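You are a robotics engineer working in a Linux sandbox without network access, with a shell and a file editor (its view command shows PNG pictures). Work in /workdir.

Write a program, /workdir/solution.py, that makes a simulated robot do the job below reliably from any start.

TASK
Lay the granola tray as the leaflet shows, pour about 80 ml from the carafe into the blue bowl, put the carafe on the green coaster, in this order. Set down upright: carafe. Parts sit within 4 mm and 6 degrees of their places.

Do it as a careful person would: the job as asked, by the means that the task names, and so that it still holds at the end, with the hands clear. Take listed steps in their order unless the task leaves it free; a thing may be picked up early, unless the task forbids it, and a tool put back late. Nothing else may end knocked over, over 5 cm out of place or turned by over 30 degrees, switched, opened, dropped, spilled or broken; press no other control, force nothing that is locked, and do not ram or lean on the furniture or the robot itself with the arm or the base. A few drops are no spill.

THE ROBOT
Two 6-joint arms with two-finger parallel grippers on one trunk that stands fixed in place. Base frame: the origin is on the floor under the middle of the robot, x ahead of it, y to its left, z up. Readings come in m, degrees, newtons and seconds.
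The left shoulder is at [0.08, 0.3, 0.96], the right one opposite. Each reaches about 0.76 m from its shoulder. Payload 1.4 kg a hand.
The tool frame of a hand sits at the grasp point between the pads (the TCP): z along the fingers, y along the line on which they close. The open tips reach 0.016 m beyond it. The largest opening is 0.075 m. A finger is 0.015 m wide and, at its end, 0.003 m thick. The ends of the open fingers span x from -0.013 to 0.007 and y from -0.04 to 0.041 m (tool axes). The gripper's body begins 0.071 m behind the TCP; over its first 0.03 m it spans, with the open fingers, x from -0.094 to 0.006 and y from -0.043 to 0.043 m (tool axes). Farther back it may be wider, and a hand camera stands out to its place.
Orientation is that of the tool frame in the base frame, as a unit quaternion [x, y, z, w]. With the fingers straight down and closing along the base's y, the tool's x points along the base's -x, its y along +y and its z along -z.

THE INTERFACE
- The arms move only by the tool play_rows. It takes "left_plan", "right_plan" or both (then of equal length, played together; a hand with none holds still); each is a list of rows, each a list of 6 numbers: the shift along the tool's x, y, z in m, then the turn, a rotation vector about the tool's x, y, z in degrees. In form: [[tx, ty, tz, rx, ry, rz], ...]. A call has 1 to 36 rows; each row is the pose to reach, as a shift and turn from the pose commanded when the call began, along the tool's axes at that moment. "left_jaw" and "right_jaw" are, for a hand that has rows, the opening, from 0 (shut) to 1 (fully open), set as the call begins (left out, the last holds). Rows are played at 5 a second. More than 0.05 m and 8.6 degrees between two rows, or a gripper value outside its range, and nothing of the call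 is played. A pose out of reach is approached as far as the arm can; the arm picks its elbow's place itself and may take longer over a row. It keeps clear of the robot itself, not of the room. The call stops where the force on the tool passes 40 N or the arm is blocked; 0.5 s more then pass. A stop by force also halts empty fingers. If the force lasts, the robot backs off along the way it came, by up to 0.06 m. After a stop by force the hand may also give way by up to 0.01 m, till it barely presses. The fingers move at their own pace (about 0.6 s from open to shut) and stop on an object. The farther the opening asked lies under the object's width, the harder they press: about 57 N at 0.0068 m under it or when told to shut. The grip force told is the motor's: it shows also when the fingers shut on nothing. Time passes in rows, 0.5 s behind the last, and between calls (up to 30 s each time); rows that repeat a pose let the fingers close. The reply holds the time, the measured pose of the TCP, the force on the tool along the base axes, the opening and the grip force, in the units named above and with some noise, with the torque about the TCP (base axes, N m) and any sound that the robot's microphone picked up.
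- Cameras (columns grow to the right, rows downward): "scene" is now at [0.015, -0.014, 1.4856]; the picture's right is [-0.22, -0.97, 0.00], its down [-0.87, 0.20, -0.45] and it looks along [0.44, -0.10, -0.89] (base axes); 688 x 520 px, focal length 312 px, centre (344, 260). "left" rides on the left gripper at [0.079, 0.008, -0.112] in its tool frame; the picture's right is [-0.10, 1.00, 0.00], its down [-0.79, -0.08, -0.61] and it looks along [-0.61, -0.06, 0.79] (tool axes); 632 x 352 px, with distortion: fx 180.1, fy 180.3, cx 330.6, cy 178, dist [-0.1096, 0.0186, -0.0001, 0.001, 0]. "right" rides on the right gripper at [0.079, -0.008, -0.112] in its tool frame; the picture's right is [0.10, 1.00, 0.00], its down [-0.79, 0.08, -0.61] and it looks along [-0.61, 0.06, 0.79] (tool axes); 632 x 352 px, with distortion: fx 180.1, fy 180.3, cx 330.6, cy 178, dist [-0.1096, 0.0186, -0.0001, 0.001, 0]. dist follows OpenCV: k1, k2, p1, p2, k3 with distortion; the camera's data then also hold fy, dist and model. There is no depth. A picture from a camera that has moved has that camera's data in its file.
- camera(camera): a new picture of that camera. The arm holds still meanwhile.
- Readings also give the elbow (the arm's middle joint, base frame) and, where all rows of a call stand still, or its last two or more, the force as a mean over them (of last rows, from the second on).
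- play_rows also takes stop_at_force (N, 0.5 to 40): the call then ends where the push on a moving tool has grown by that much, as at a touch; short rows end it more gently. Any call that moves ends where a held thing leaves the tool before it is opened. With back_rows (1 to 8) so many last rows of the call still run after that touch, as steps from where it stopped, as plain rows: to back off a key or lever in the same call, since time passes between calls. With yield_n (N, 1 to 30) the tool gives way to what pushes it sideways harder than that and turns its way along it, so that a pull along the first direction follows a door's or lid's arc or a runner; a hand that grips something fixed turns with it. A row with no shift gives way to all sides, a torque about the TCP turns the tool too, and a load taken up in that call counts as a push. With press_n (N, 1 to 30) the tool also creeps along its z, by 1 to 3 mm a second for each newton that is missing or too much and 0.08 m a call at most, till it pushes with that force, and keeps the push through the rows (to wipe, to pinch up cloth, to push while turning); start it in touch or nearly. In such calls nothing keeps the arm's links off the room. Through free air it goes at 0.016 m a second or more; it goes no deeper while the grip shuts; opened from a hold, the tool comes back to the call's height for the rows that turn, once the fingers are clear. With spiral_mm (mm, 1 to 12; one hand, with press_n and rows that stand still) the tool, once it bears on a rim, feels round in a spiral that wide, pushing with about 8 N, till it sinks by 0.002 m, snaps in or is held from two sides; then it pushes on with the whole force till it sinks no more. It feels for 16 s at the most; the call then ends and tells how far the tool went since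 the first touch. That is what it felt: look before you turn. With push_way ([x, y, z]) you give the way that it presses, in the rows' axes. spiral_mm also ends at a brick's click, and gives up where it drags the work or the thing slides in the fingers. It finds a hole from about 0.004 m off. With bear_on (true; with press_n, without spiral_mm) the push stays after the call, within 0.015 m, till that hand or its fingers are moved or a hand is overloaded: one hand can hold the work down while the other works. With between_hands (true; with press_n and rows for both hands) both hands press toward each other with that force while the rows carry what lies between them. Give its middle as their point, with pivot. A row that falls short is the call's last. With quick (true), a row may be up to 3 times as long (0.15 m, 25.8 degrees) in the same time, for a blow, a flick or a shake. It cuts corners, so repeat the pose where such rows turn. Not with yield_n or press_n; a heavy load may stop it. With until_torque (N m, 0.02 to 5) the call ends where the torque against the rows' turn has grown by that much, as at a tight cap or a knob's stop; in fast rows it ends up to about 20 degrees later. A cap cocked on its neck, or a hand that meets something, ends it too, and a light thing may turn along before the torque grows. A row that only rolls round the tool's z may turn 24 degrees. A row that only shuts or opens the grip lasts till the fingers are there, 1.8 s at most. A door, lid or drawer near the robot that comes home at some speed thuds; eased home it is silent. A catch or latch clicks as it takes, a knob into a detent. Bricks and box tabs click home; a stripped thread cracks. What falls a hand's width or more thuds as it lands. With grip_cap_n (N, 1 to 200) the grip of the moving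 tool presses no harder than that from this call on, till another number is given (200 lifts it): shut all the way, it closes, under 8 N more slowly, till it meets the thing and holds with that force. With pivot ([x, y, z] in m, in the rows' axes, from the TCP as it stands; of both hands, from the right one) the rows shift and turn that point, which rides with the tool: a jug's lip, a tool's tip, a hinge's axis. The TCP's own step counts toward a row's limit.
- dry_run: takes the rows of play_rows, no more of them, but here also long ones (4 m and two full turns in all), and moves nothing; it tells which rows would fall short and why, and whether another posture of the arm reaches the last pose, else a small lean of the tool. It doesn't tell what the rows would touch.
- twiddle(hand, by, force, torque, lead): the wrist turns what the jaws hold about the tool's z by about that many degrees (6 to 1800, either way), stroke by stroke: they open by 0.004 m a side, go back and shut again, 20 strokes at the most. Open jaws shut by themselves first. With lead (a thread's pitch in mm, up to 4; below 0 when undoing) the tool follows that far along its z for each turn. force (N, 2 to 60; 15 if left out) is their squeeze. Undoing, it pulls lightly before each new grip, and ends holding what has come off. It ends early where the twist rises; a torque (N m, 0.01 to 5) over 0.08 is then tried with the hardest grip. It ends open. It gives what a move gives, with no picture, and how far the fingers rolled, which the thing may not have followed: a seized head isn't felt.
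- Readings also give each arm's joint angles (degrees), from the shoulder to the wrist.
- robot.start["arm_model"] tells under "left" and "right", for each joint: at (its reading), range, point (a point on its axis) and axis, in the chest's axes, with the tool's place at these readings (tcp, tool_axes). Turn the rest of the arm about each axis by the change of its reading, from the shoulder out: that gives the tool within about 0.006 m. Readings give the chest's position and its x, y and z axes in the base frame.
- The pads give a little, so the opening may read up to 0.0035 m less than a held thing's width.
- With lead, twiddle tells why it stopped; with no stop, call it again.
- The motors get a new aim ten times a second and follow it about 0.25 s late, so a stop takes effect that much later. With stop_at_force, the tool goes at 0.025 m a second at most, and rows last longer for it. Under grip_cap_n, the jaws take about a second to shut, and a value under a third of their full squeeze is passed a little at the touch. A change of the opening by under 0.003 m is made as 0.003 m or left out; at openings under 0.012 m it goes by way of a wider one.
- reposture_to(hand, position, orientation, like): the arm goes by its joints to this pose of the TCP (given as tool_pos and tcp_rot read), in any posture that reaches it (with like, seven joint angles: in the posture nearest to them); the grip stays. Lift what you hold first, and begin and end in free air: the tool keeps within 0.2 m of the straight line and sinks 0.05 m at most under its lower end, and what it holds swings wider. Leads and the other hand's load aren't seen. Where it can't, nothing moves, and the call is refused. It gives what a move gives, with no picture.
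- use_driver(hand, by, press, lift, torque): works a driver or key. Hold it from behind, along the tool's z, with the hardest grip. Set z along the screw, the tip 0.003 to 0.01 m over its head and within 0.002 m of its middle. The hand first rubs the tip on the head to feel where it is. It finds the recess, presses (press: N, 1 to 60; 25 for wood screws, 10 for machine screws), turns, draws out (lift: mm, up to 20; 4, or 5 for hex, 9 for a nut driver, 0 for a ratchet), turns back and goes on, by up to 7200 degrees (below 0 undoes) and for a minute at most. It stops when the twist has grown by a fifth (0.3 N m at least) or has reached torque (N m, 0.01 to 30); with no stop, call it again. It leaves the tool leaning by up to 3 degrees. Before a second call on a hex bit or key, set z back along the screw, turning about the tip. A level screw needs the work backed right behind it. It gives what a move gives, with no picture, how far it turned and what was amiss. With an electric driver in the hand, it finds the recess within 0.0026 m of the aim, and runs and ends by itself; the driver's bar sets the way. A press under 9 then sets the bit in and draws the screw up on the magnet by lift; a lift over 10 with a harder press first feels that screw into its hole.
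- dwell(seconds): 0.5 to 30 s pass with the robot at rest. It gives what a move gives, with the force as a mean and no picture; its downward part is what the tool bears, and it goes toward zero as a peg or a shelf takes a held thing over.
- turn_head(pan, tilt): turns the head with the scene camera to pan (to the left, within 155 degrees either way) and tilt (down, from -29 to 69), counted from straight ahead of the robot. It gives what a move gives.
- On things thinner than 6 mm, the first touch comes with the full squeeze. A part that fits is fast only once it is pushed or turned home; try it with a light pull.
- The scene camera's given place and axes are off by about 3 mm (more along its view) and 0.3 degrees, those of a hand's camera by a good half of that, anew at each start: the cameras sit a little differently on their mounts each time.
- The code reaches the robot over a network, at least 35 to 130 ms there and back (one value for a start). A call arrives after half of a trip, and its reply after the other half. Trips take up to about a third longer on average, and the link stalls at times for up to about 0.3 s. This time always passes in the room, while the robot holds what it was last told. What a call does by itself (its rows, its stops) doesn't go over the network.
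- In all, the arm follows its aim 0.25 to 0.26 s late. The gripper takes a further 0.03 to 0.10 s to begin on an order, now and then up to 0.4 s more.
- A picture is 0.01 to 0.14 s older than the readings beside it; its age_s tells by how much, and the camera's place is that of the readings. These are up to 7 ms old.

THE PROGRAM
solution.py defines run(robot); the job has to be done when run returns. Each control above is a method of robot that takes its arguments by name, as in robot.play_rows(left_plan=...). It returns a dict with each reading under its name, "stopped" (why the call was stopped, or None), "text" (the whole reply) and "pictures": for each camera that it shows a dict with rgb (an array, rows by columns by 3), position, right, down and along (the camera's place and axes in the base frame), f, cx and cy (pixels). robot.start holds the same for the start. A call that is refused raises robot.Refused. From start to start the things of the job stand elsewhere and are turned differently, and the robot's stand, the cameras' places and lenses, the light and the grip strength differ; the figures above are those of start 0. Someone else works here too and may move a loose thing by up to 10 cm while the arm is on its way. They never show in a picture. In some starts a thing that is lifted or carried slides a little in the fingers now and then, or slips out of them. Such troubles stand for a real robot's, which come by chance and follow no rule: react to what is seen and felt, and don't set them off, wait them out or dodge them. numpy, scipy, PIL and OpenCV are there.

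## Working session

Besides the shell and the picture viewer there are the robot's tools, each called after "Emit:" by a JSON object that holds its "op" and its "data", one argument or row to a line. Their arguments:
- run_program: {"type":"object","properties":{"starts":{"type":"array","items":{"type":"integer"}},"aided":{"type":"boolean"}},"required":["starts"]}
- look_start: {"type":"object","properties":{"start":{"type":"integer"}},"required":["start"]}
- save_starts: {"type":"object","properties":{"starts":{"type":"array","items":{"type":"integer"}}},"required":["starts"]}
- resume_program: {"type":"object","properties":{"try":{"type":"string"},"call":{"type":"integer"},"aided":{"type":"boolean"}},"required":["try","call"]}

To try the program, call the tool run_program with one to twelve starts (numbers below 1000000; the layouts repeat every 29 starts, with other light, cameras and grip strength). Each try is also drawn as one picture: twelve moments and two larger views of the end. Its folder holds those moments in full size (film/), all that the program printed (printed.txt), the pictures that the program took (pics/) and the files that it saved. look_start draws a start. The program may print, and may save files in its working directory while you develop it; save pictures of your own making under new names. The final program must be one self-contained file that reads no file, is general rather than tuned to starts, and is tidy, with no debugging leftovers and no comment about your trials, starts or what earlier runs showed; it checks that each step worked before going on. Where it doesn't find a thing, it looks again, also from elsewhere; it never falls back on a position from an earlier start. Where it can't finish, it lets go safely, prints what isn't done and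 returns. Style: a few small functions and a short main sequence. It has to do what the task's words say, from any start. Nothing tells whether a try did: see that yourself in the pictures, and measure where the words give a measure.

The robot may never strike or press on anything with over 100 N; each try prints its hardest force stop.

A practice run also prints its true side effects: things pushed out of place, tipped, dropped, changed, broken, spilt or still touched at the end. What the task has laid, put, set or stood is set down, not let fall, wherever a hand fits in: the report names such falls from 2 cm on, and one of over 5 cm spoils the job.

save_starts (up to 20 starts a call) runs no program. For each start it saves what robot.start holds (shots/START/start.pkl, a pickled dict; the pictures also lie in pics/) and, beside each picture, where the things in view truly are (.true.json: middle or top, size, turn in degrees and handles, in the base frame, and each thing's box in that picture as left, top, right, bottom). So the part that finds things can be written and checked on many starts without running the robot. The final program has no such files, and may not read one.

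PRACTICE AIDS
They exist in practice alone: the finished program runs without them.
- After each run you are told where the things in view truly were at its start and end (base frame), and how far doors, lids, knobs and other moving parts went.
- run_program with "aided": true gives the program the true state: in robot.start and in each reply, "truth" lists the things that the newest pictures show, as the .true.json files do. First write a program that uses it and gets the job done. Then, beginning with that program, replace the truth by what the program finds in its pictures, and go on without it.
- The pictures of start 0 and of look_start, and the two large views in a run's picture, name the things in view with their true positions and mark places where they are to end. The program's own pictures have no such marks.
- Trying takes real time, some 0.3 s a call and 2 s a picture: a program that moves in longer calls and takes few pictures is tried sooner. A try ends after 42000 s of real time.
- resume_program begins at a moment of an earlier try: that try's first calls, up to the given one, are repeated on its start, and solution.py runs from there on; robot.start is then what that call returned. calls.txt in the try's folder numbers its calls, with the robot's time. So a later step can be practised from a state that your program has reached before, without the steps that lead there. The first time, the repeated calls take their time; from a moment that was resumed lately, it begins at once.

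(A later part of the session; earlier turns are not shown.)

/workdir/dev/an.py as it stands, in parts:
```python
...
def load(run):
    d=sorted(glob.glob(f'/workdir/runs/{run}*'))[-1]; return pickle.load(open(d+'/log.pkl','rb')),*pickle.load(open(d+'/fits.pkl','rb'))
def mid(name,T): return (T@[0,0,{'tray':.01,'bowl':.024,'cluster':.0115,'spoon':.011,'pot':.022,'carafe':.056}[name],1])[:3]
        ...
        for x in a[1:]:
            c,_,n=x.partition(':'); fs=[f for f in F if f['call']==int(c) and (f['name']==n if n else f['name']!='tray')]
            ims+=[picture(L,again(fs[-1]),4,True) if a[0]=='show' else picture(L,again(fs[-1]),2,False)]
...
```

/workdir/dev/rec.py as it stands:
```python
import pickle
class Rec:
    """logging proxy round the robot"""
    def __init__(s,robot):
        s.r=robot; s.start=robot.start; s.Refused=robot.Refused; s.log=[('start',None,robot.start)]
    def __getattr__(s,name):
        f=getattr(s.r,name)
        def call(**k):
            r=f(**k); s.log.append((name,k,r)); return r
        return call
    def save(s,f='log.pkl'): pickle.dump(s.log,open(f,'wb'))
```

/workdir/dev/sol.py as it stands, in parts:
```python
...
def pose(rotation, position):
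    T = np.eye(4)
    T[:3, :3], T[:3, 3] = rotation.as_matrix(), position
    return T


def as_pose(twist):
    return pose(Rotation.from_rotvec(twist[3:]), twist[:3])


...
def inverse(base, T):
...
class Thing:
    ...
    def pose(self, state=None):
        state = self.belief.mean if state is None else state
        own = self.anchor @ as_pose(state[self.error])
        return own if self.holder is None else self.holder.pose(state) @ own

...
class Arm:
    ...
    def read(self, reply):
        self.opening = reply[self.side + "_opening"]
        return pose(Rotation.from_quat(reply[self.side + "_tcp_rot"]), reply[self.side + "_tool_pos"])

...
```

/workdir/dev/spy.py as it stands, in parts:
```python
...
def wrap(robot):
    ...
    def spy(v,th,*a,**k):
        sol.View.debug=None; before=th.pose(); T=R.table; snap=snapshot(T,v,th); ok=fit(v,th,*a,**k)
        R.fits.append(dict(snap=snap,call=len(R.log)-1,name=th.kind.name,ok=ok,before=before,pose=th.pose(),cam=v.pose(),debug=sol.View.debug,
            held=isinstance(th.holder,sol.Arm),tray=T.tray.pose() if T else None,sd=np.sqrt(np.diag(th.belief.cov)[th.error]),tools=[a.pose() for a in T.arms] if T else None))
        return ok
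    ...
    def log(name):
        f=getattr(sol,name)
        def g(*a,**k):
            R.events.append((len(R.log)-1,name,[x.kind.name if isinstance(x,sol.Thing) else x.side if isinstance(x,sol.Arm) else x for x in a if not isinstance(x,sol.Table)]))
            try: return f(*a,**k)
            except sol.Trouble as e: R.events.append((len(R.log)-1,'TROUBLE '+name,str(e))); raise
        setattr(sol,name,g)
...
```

View /workdir/dev/a.png

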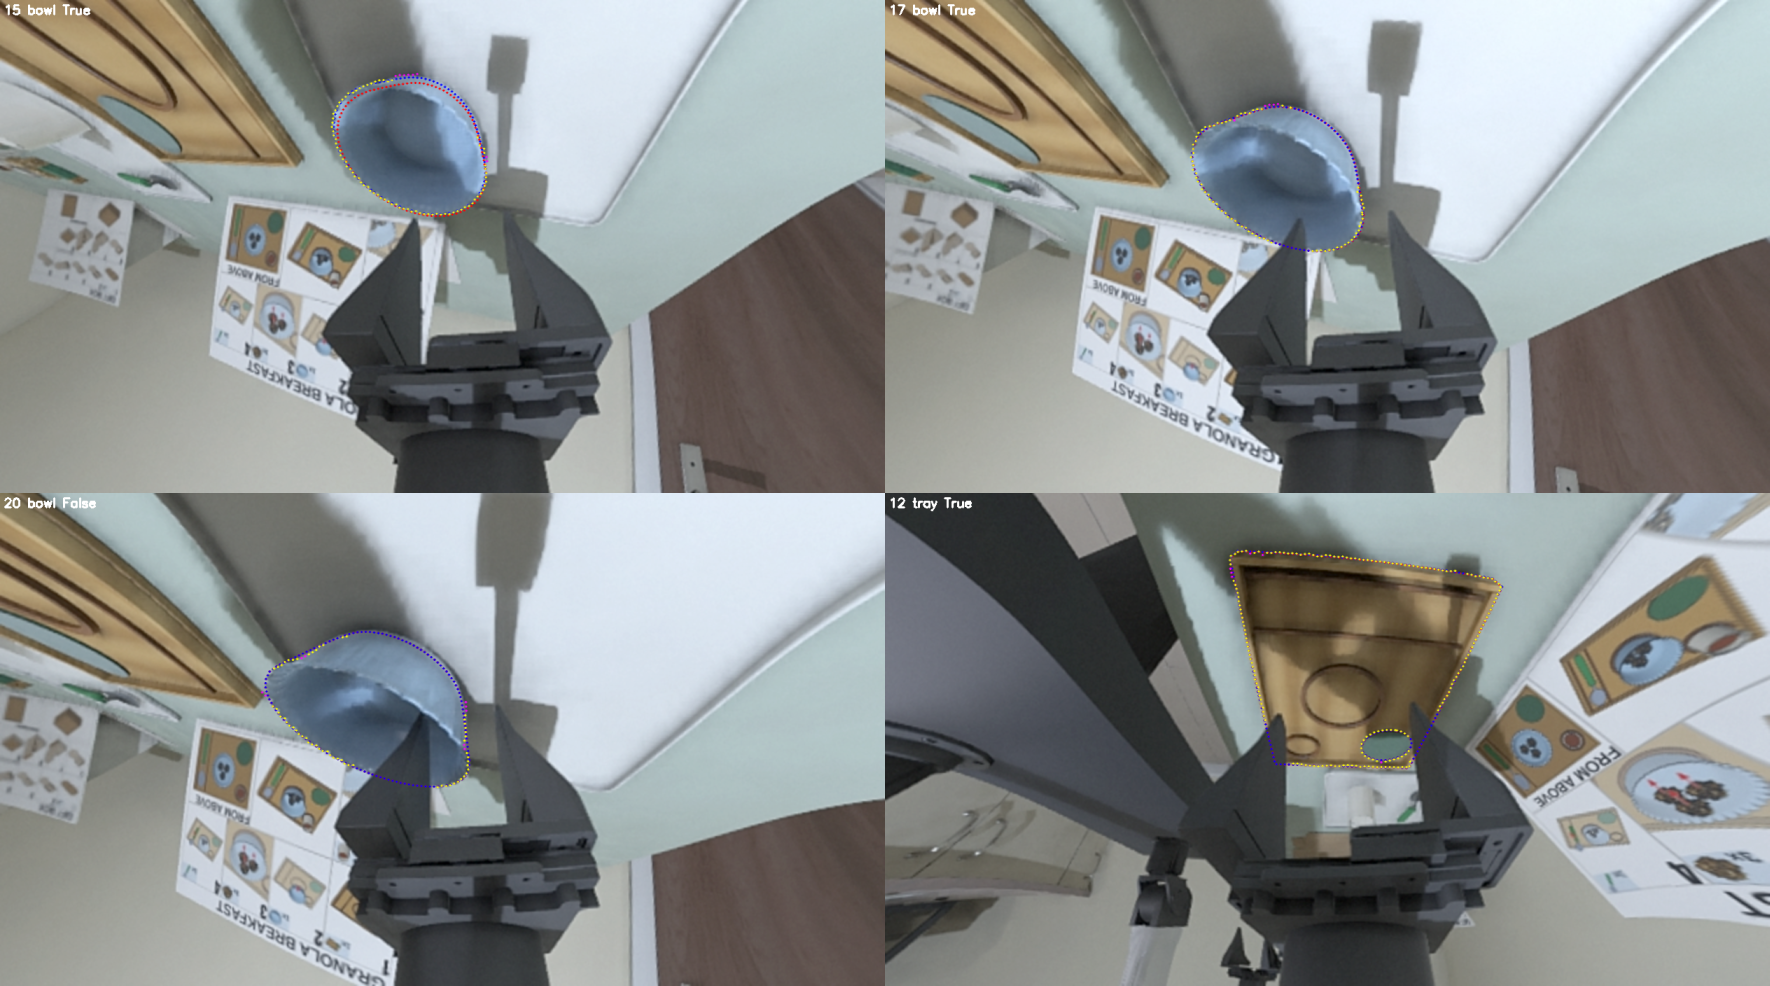

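```bash
cd /workdir/dev; sed -i "s/dict(snap=snap,call=len(R.log)-1,/dict(snap=snap,call=max(i for i,x in enumerate(R.log) if x[0]=='camera'),/" spy.py; python - <<'E'
p='an.py'; s=open(p).read()
s=s.replace("return pickle.load(open(d+'/log.pkl','rb')),*pickle.load(open(d+'/fits.pkl','rb'))","L=pickle.load(open(d+'/log.pkl','rb')); F,E=pickle.load(open(d+'/fits.pkl','rb'))\n    for f in F:\n        while L[f['call']][0]!='camera': f['call']-=1\n    return L,F,E")
open(p,'w').write(s)
E
python an.py 013 full 276 280 288 292; cat > lead.py <<'E'
from an import *
def chain(L,h):
    base=np.array([.06,.3 if h=='left' else -.3,.96]); rd=lambda r:pose(Rotation.from_quat(r[h+'_tcp_rot']),r[h+'_tool_pos']); C=rd(L[0][2]); q=inverse(base,C); out=[]
    for i,(n,k,r) in enumerate(L):
        if n=='reposture_to' and k['hand']==h: C=pose(Rotation.from_quat(k['orientation']),k['position']); q=inverse(base,rd(r))
        if n=='play_rows' and h+'_plan' in k:
            c0=inverse(base,C); row=np.array(k[h+'_plan'][-1]); C=C@as_pose(np.r_[row[:3],rad(row[3:])]); q1=inverse(base,rd(r))
            if r['stopped']: C=rd(r)
            out.append((i,deg(q),deg(q1),deg(c0),deg(inverse(base,C)))); q=q1
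    return out
if __name__=='__main__':
    L,F,E=load(sys.argv[1])
    for i,q0,q1,c0,c1 in chain(L,sys.argv[2]):
        if int(sys.argv[3])<=i<=int(sys.argv[4]): print(i,'dc',(c1-c0),'dq',q1-q0,'lead',c1-q1)
E
python lead.py 013 right 60 100;python lead.py 013 right 255 300
```

```text
62 dc [ 31.6  12.9 -17.3  19.1  39.9  95.9] dq [ 30.6  10.7 -15.4  17.6  38.1  94.5] lead [ 0.6  1.  -1.   0.5  0.9  0.9]
64 dc [0. 0. 0. 0. 0. 0.] dq [ 0.2  0.  -0.1  0.   0.3  0.3] lead [ 0.4  0.9 -0.9  0.4  0.6  0.6]
65 dc [  5.8  10.4  -2.1 -19.1   9.2 -40.7] dq [  5.7   9.9  -2.  -17.8   8.8 -39.2] lead [ 0.4  1.4 -1.  -0.9  0.9 -0.9]
67 dc [ 0.1  5.7  4.2 -7.2  1.1 -0.4] dq [ 0.1  5.8  2.4 -7.2  0.9 -0.8] lead [ 0.4  1.4  0.9 -0.9  1.1 -0.5]
69 dc [ 0.  0.  0.  0. -0.  0.] dq [ 0.   0.1 -0.1  0.   0.4  0.1] lead [ 0.4  1.3  0.9 -0.9  0.7 -0.6]
70 dc [-1.2  5.9  1.5 -7.8 -1.5 -0.2] dq [-0.3  5.8  1.6 -7.7 -0.2 -0.3] lead [-0.5  1.3  0.8 -1.  -0.6 -0.5]
71 dc [-0.3  0.  -0.  -0.2 -0.  -0. ] dq [-0.2  0.   0.1 -0.1 -0.1 -0.1] lead [-0.5  1.3  0.7 -1.1 -0.5 -0.4]
72 dc [ 0.  -0.   0.  -0.4  1.4 -0. ] dq [-0.1  0.1 -0.2 -0.4  0.2  0. ] lead [-0.4  1.2  0.9 -1.1  0.8 -0.4]
74 dc [-0.  -2.8 -0.   2.8 -0.  -0. ] dq [-0.  -0.2  0.   0.8  0.1  0.1] lead [-0.4 -1.4  0.9  0.9  0.7 -0.5]
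75 dc [0. 0. 0. 0. 0. 0.] dq [-0.  -0.   0.1  0.3  0.  -0.2] lead [-0.3 -1.4  0.7  0.6  0.7 -0.3]
77 dc [ 0.  -2.7 -3.   3.8 -0.   0. ] dq [-0.2 -2.3 -0.9  3.5  0.1 -0.1] lead [-0.2 -1.8 -1.4  0.9  0.6 -0.2]
79 dc [-2.3 -4.9  5.1 -1.9 -7.5 -3.6] dq [-2.2 -5.2  3.3 -1.6 -6.6 -3. ] lead [-0.3 -1.5  0.5  0.6 -0.3 -0.8]
81 dc [ 0.9  3.   0.9 -3.9  2.1 -0.3] dq [ 0.3  0.4  0.6 -2.   0.8 -0.3] lead [ 0.2  1.1  0.8 -1.3  0.9 -0.8]
83 dc [ 0.   0.7  0.  -0.   0.5  2.5] dq [ 0.1  0.7  0.2 -0.3  0.4  1.2] lead [ 0.1  1.2  0.6 -0.9  0.9  0.6]
84 dc [-0.8  2.2  1.2 -3.2 -1.8 -2.5] dq [-0.3  2.2  0.9 -3.  -0.5 -1.1] lead [-0.3  1.2  0.9 -1.1 -0.5 -0.8]
86 dc [ 0.  -0.   0.  -0.   1.5  4.3] dq [-0.  -0.   0.4 -0.4  0.   2.7] lead [-0.3  1.2  0.5 -0.8  1.   0.9]
87 dc [ 0.  -0.   0.   0.  -0.  -1.7] dq [ 0.1  0.1 -0.   0.2  0.2  0. ] lead [-0.3  1.2  0.5 -0.9  0.9 -0.9]
88 dc [ 0.   0.  -0.   0.  -1.6 -1.9] dq [-0.1  0.  -0.1  0.  -0.4 -2. ] lead [-0.3  1.1  0.6 -0.9 -0.3 -0.8]
89 dc [-0.   0.   0.  -0.  -0.   1.7] dq [-0.  -0.   0.1 -0.1 -0.   0.3] lead [-0.3  1.1  0.5 -0.8 -0.3  0.6]
90 dc [ 0.8  1.2  0.7 -1.8  1.3 -2.2] dq [ 0.3  0.9  0.2 -1.   0.2 -0.8] lead [ 0.2  1.4  1.  -1.7  0.8 -0.7]
92 dc [-0.   0.4  0.  -0.  -1.9 -1.1] dq [ 0.2  0.1  0.1 -0.1  0.  -0.5] lead [ 0.1  1.8  0.9 -1.5 -1.  -1.3]
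93 dc [-0.   0.4  0.  -0.  -0.4 -0.8] dq [-0.   0.2  0.  -0.1 -0.3 -1.1] lead [ 0.1  2.   0.9 -1.5 -1.1 -1. ]
94 dc [ 0.  -0.  -0.   0.   0.   2.3] dq [ 0.  -0.   0.2 -0.3 -0.1  0.3] lead [ 0.1  2.1  0.7 -1.2 -1.1  1. ]
95 dc [ 0.  -0.   0.  -0.   1.5  1.6] dq [ 0.1  0.1 -0.1 -0.1  0.7  1.5] lead [-0.   2.   0.8 -1.  -0.3  1.1]
96 dc [-0.   0.3  0.  -0.   0.   0.5] dq [-0.   0.1  0.1 -0.3 -0.   0.1] lead [-0.   2.2  0.7 -0.7 -0.3  1.5]
97 dc [0. 0. 0. 0. 0. 0.] dq [ 0.   0.6  0.1 -0.3  0.3  0.6] lead [-0.   1.5  0.6 -0.4 -0.6  0.9]
98 dc [ 0.6 -8.9 -2.9  9.8  0.2  0.6] dq [ 0.1 -5.6 -1.5  8.9 -0.1  0.7] lead [ 0.5 -1.8 -0.8  0.4 -0.3  0.8]
99 dc [ 0.6 -5.6 -2.5  8.3  0.1  0.6] dq [ 0.5 -6.  -1.9  7.8 -0.1  0.5] lead [ 0.6 -1.4 -1.4  0.9 -0.1  0.9]
263 dc [ -3.    1.2  10.8 -11.9   0.4  -2.6] dq [ -2.1   1.3   9.1 -10.7   0.5  -1.1] lead [-0.3  1.1  1.  -1.   0.7 -0.5]
264 dc [-0.  -2.6 -0.   2.6  0.4 -0. ] dq [ 0.  -0.3  0.   1.1  0.3 -0.1] lead [-0.3 -1.2  0.9  0.5  0.7 -0.4]
265 dc [ 0.   0.  -0.  -2.6 -0.   0. ] dq [-0.  -0.1  0.3 -1.   0.1 -0.1] lead [-0.3 -1.1  0.7 -1.   0.6 -0.4]
267 dc [0. 0. 0. 0. 0. 0.] dq [ 0.1  0.1  0.3 -0.7  0.1  0.1] lead [-0.3 -1.2  0.4 -0.4  0.5 -0.4]
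268 dc [-0.6  6.3  2.2 -5.6 -1.8 -0.6] dq [-0.5  3.6  1.7 -5.1 -0.6 -0.4] lead [-0.4  1.5  1.  -0.9 -0.7 -0.7]
269 dc [-0.   0.7  0.  -0.   1.5 -0.2] dq [-0.1  0.8  0.2 -0.2  0.2 -0.4] lead [-0.3  1.4  0.8 -0.8  0.5 -0.5]
278 dc [ 0.  -2.7 -0.   0.  -0.  -0.5] dq [-0.  -0.2 -0.1  0.1 -0.  -0.4] lead [-0.3 -1.1  0.9 -0.9  0.6 -0.6]
279 dc [ 0.  0. -0.  0.  0.  0.] dq [-0.  -0.1  0.1 -0.2 -0.   0. ] lead [-0.3 -1.   0.8 -0.6  0.6 -0.7]
281 dc [ 0.  -1.9 -3.1  5.1  0.   0. ] dq [-0.  -0.6 -1.1  3.9 -0.  -0.1] lead [-0.3 -2.3 -1.2  0.6  0.6 -0.6]
290 dc [ 60.5   0.1  -5.9  -0.9  -3.7 -27.9] dq [ 59.8  -3.5  -5.7   0.9  -2.5 -27.6] lead [ 0.4  1.3 -1.5 -1.1 -0.5 -0.9]
291 dc [ 1.   2.6  1.7 -2.6 -0.1 -0.7] dq [ 0.9  2.6  0.1 -2.8 -0.3 -1.1] lead [ 0.4  1.3  0.1 -0.9 -0.3 -0.5]
293 dc [-59.    0.7   2.    3.6   3.3  32. ] dq [-58.2   0.3   3.8   1.6   2.4  30.5] lead [-0.3  1.7 -1.7  1.1  0.5  1. ]
294 dc [-0.3  0.3 -0.7  0.3  0.1  0.3] dq [-0.2  0.8 -1.6  1.3 -0.   0.6] lead [-0.4  1.3 -0.8  0.1  0.7  0.8]
295 dc [-0.3  1.9  4.1 -6.1 -1.3  0.2] dq [-0.1  1.6  2.9 -5.4 -0.   0.4] lead [-0.6  1.6  0.4 -0.6 -0.6  0.6]
296 dc [0. 0. 0. 0. 0. 0.] dq [-0.1  0.2 -0.4 -0.5 -0.2  0.2] lead [-0.5  1.5  0.9 -0.  -0.4  0.4]
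297 dc [ -0.   -7.  -34.1  38.9  -0.    0. ] dq [ -0.2  -6.7 -32.2  30.2  -0.1   0. ] lead [-0.3  1.2 -1.1  8.7 -0.3  0.3]
298 dc [-66.5 -46.7  56.2  -3.5 -11.7 -86.6] dq [-66.4 -46.3  54.    4.7 -11.2 -85.7] lead [-0.5  0.7  1.   0.5 -0.7 -0.6]
```

View /workdir/dev/a.png

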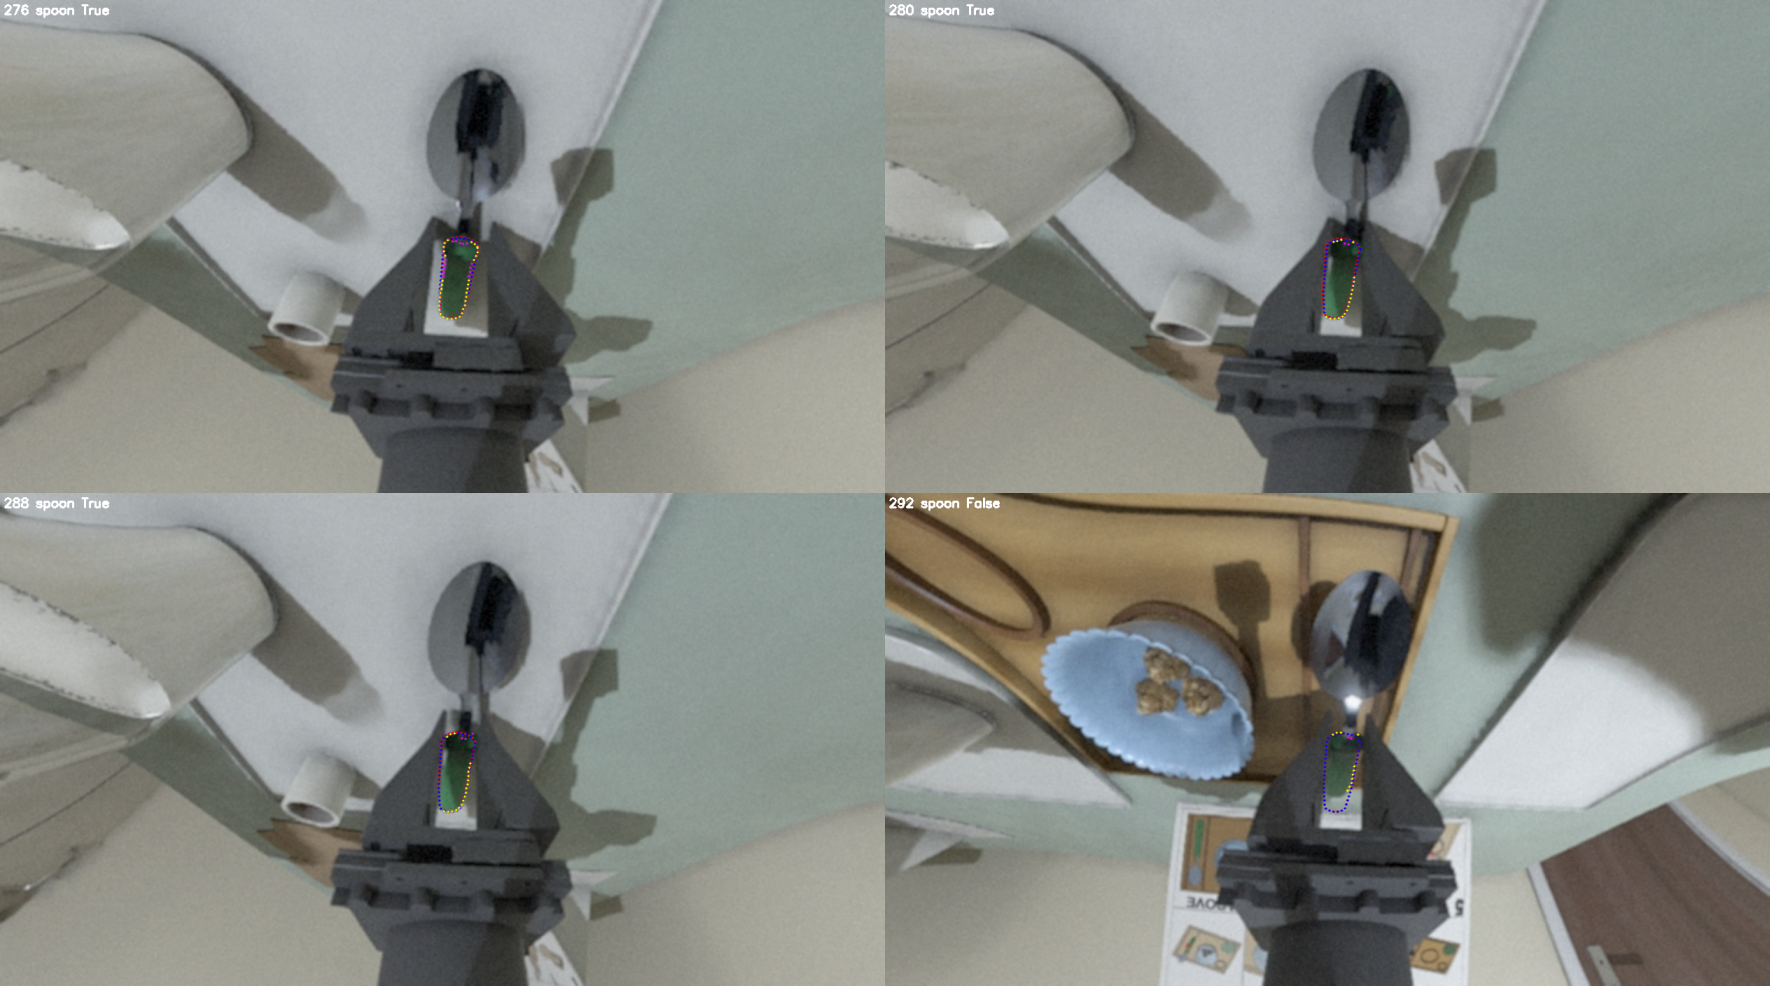

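```bash
cd /workdir/dev; cat > t1.py <<'E'
from lead import *
np.set_printoptions(precision=2)
D=[]
for run,h in (('013','left'),('013','right'),('012','left')):
    L,F,E=load(run); D.append([c for c in chain(L,h) if c[0]<355 and np.abs(c[4]-c[2]).max()<3])
LAG=deg(FRICTION_LAG)
def ev(model,g):
    R=[[[] for j in range(6)] for k in range(2)]
    for C in D:
        way=np.zeros(6); bias=np.zeros(6)
        for i,q0,q1,c0,c1 in C:
            mv=np.abs(c1-c0)>.08; w=np.where(mv,np.where(np.abs(q1-q0)>.5,np.sign(c1-q1),np.sign(c1-c0)),way)
            pred=(c0-q0)+.9*LAG*(w-way) if model=='inc' else LAG*w+bias
            r=c1-q1-pred; bias=bias+g*mv*(c1-q1-LAG*w-bias); way=w
            for j in np.where(mv)[0]: R[int(abs(q1-q0)[j]>1.5)][j].append(r[j])
    for k in (0,1): print(model,g,'small' if k==0 else 'big  ',np.array([np.sqrt(np.mean(np.square(x))) for x in R[k]]),[len(x) for x in R[k]] if model=='inc' else '')
ev('inc',0)
for g in (0,.15,.4): ev('abs',g)
for C in D[:2]:
    A=np.array([np.r_[q1-q0,c1-q1,c1-c0] for i,q0,q1,c0,c1 in C])
    for sg in (1,-1):
        for nm,lo,hi in (('tiny',0,.5),('small',.5,2),('big',2,999)):
            m=[(sg*A[:,12+j]>.08)&(np.abs(A[:,j])>=lo)&(np.abs(A[:,j])<hi)&(sg*A[:,6+j]>0) for j in range(6)]
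            print(sg,nm,' '.join('%5.2f±%.2f(%2d)'%(np.median(A[m[j],6+j]),A[m[j],6+j].std(),m[j].sum()) if m[j].any() else ' '*14 for j in range(6)))
E
python t1.py
```

```text
inc 0 small [0.16 0.51 0.3  0.42 0.3  0.37] [56, 58, 28, 27, 83, 102]
inc 0 big   [0.23 0.6  0.54 1.15 0.47 0.53] [39, 86, 78, 94, 31, 51]
abs 0 small [0.14 0.55 0.37 0.35 0.34 0.31] 
abs 0 big   [0.15 0.39 0.35 0.41 0.3  0.34] 
abs 0.15 small [0.14 0.56 0.29 0.32 0.34 0.32] 
abs 0.15 big   [0.16 0.4  0.37 0.41 0.31 0.36] 
abs 0.4 small [0.14 0.54 0.27 0.32 0.33 0.32] 
abs 0.4 big   [0.17 0.45 0.41 0.45 0.37 0.38] 
1 tiny  0.34±0.15(16)  1.88±0.55( 7)  0.78±0.18( 5)  1.67±0.09( 2)  0.76±0.28(14)  0.67±0.27(17)
1 small  0.38±0.08( 4)  1.34±0.26(13)  0.54±0.22( 5)  0.89±0.00( 1)  0.77±0.42(10)  0.93±0.23(14)
1 big  0.46±0.10( 8)  1.08±0.26(18)  0.63±0.10(11)  0.61±0.24(22)  1.00±0.07( 4)  0.77±0.20( 8)
-1 tiny -0.32±0.12( 6) -1.45±0.25( 9) -1.11±0.00( 1) -1.22±0.19( 6) -0.74±0.20(11) -0.83±0.19(14)
-1 small -0.37±0.11( 5) -1.64±0.00( 1) -0.90±0.17( 8) -1.04±0.32( 8) -0.80±0.18( 6) -0.96±0.25(14)
-1 big -0.40±0.12( 9) -1.72±0.36(15) -0.94±0.27(14) -0.92±0.15(22) -0.75±0.17( 7) -0.87±0.16(12)
1 tiny  0.43±0.15( 6)  1.72±0.34( 7)  0.57±0.42( 2)                 0.81±0.13(10)  0.97±0.27( 7)
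1 small  0.43±0.00( 1)  1.42±0.20(10)  0.91±0.11( 6)  0.71±0.37( 4)  0.79±0.24( 6)  0.78±0.18( 8)
1 big  0.55±0.07( 7)  1.31±0.22(14)  0.85±0.27( 7)  0.63±0.25(10)  0.82±0.14( 5)  0.85±0.10( 6)
-1 tiny -0.41±0.11( 8) -1.32±0.33( 6) -1.09±0.02( 2) -1.08±0.08( 3) -0.56±0.28( 8) -0.67±0.28( 9)
-1 small -0.30±0.10( 2) -2.32±0.03( 2) -1.24±0.25( 7) -1.07±0.45( 4) -0.61±0.14( 3) -0.70±0.19(10)
-1 big -0.35±0.06( 8) -1.47±0.22( 8) -0.96±0.39( 9) -0.94±0.17(14) -0.61±0.23( 6) -0.77±0.13( 7)
```

```bash
cd /workdir/dev; python an.py 013 show 261 276 288 292 323 337 346 350
```

```text
Traceback (most recent call last):
  File "/workdir/dev/an.py", line 52, in <module>
    ims+=[picture(L,again(fs[-1]),4,True) if a[0]=='show' else picture(L,again(fs[-1]),2,False)]
                          ~~^^^^
IndexError: list index out of range
```

View /workdir/dev/a.png

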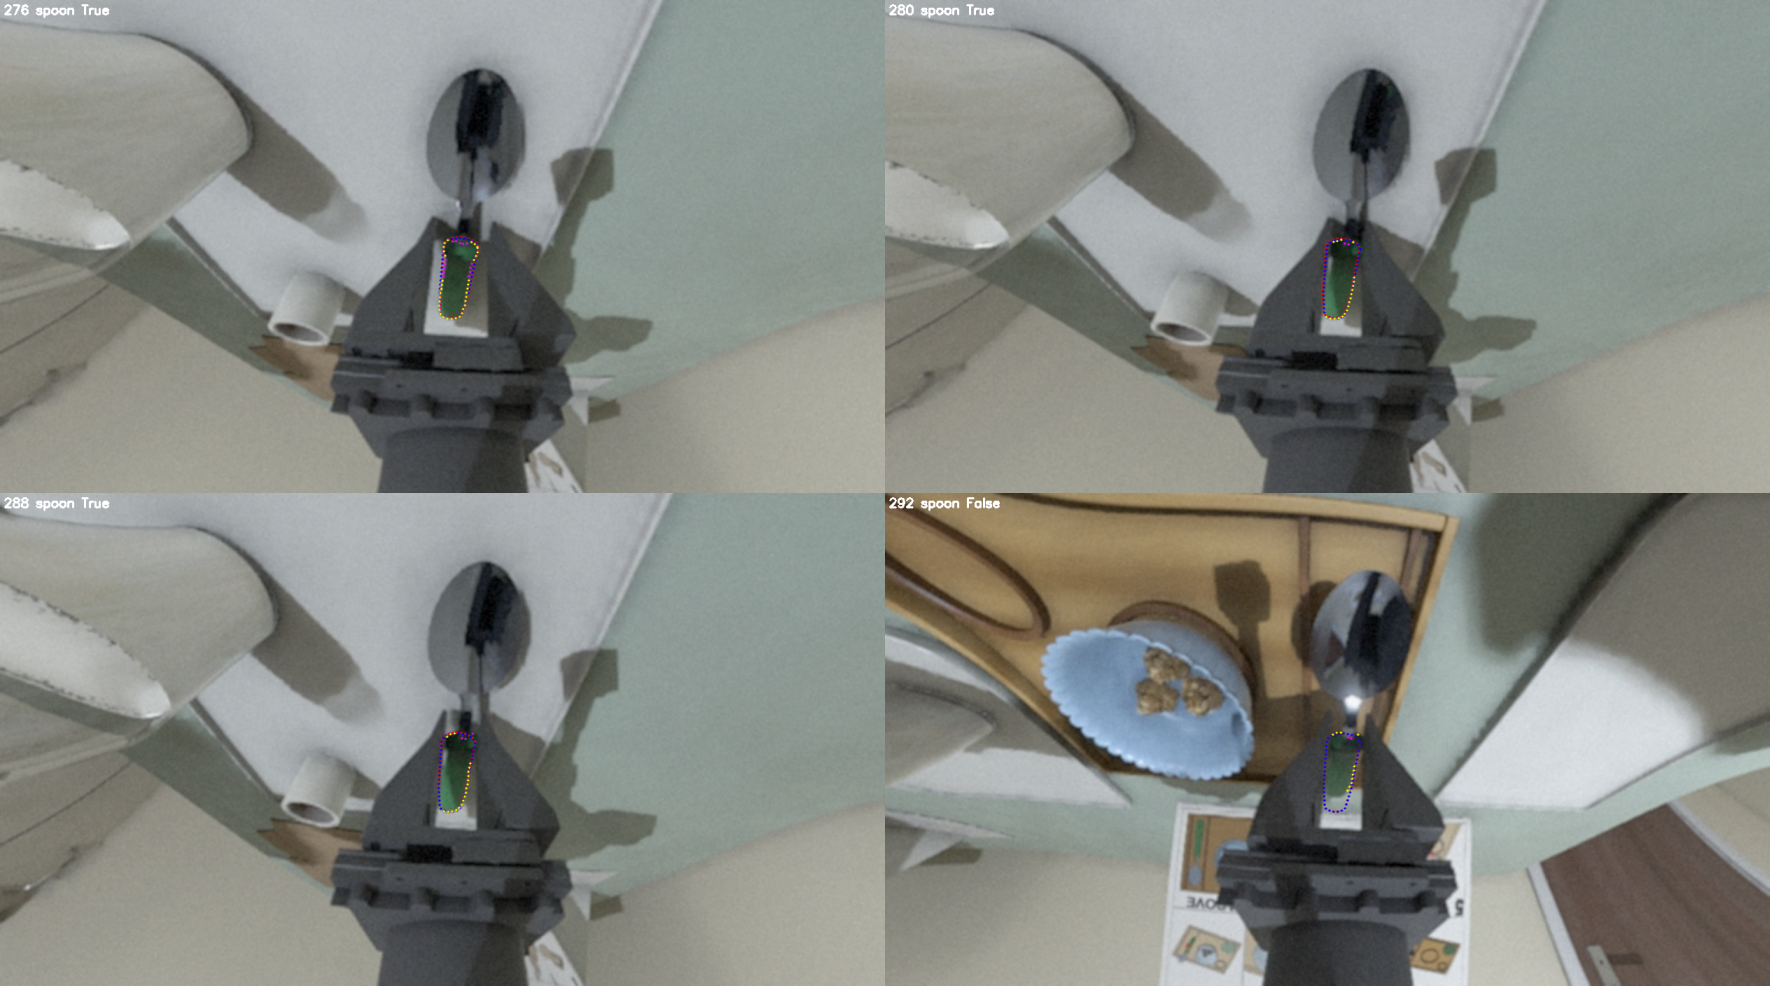

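```bash
cd /workdir/dev; python - <<'E'
p='an.py'; s=open(p).read()
s=s.replace("if f['call']==int(c) and","if f['call']<=int(c) and").replace("        ims=[]\n","        ims=[]; import os; os.system('rm -f /workdir/dev/a.png')\n")
open(p,'w').write(s)
E
python an.py 013 show 262 277 289 292 324 338 347 350
```

```text
(no output)
```

View /workdir/dev/a.png

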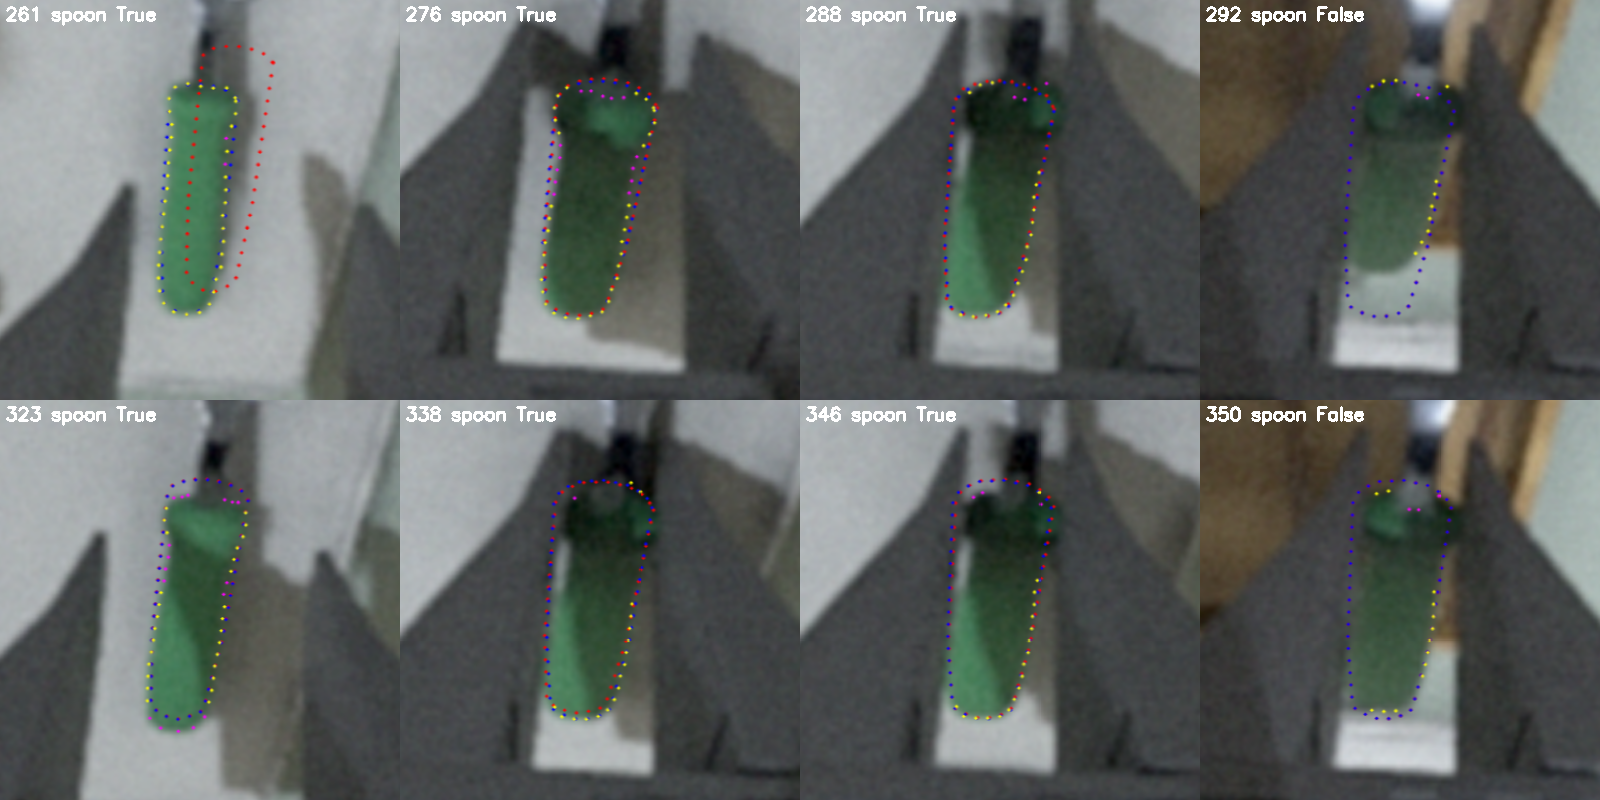

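```bash
cd /workdir/dev; python an.py 013 show 105 120 126 137 150 158 202 250
```

```text
(no output)
```

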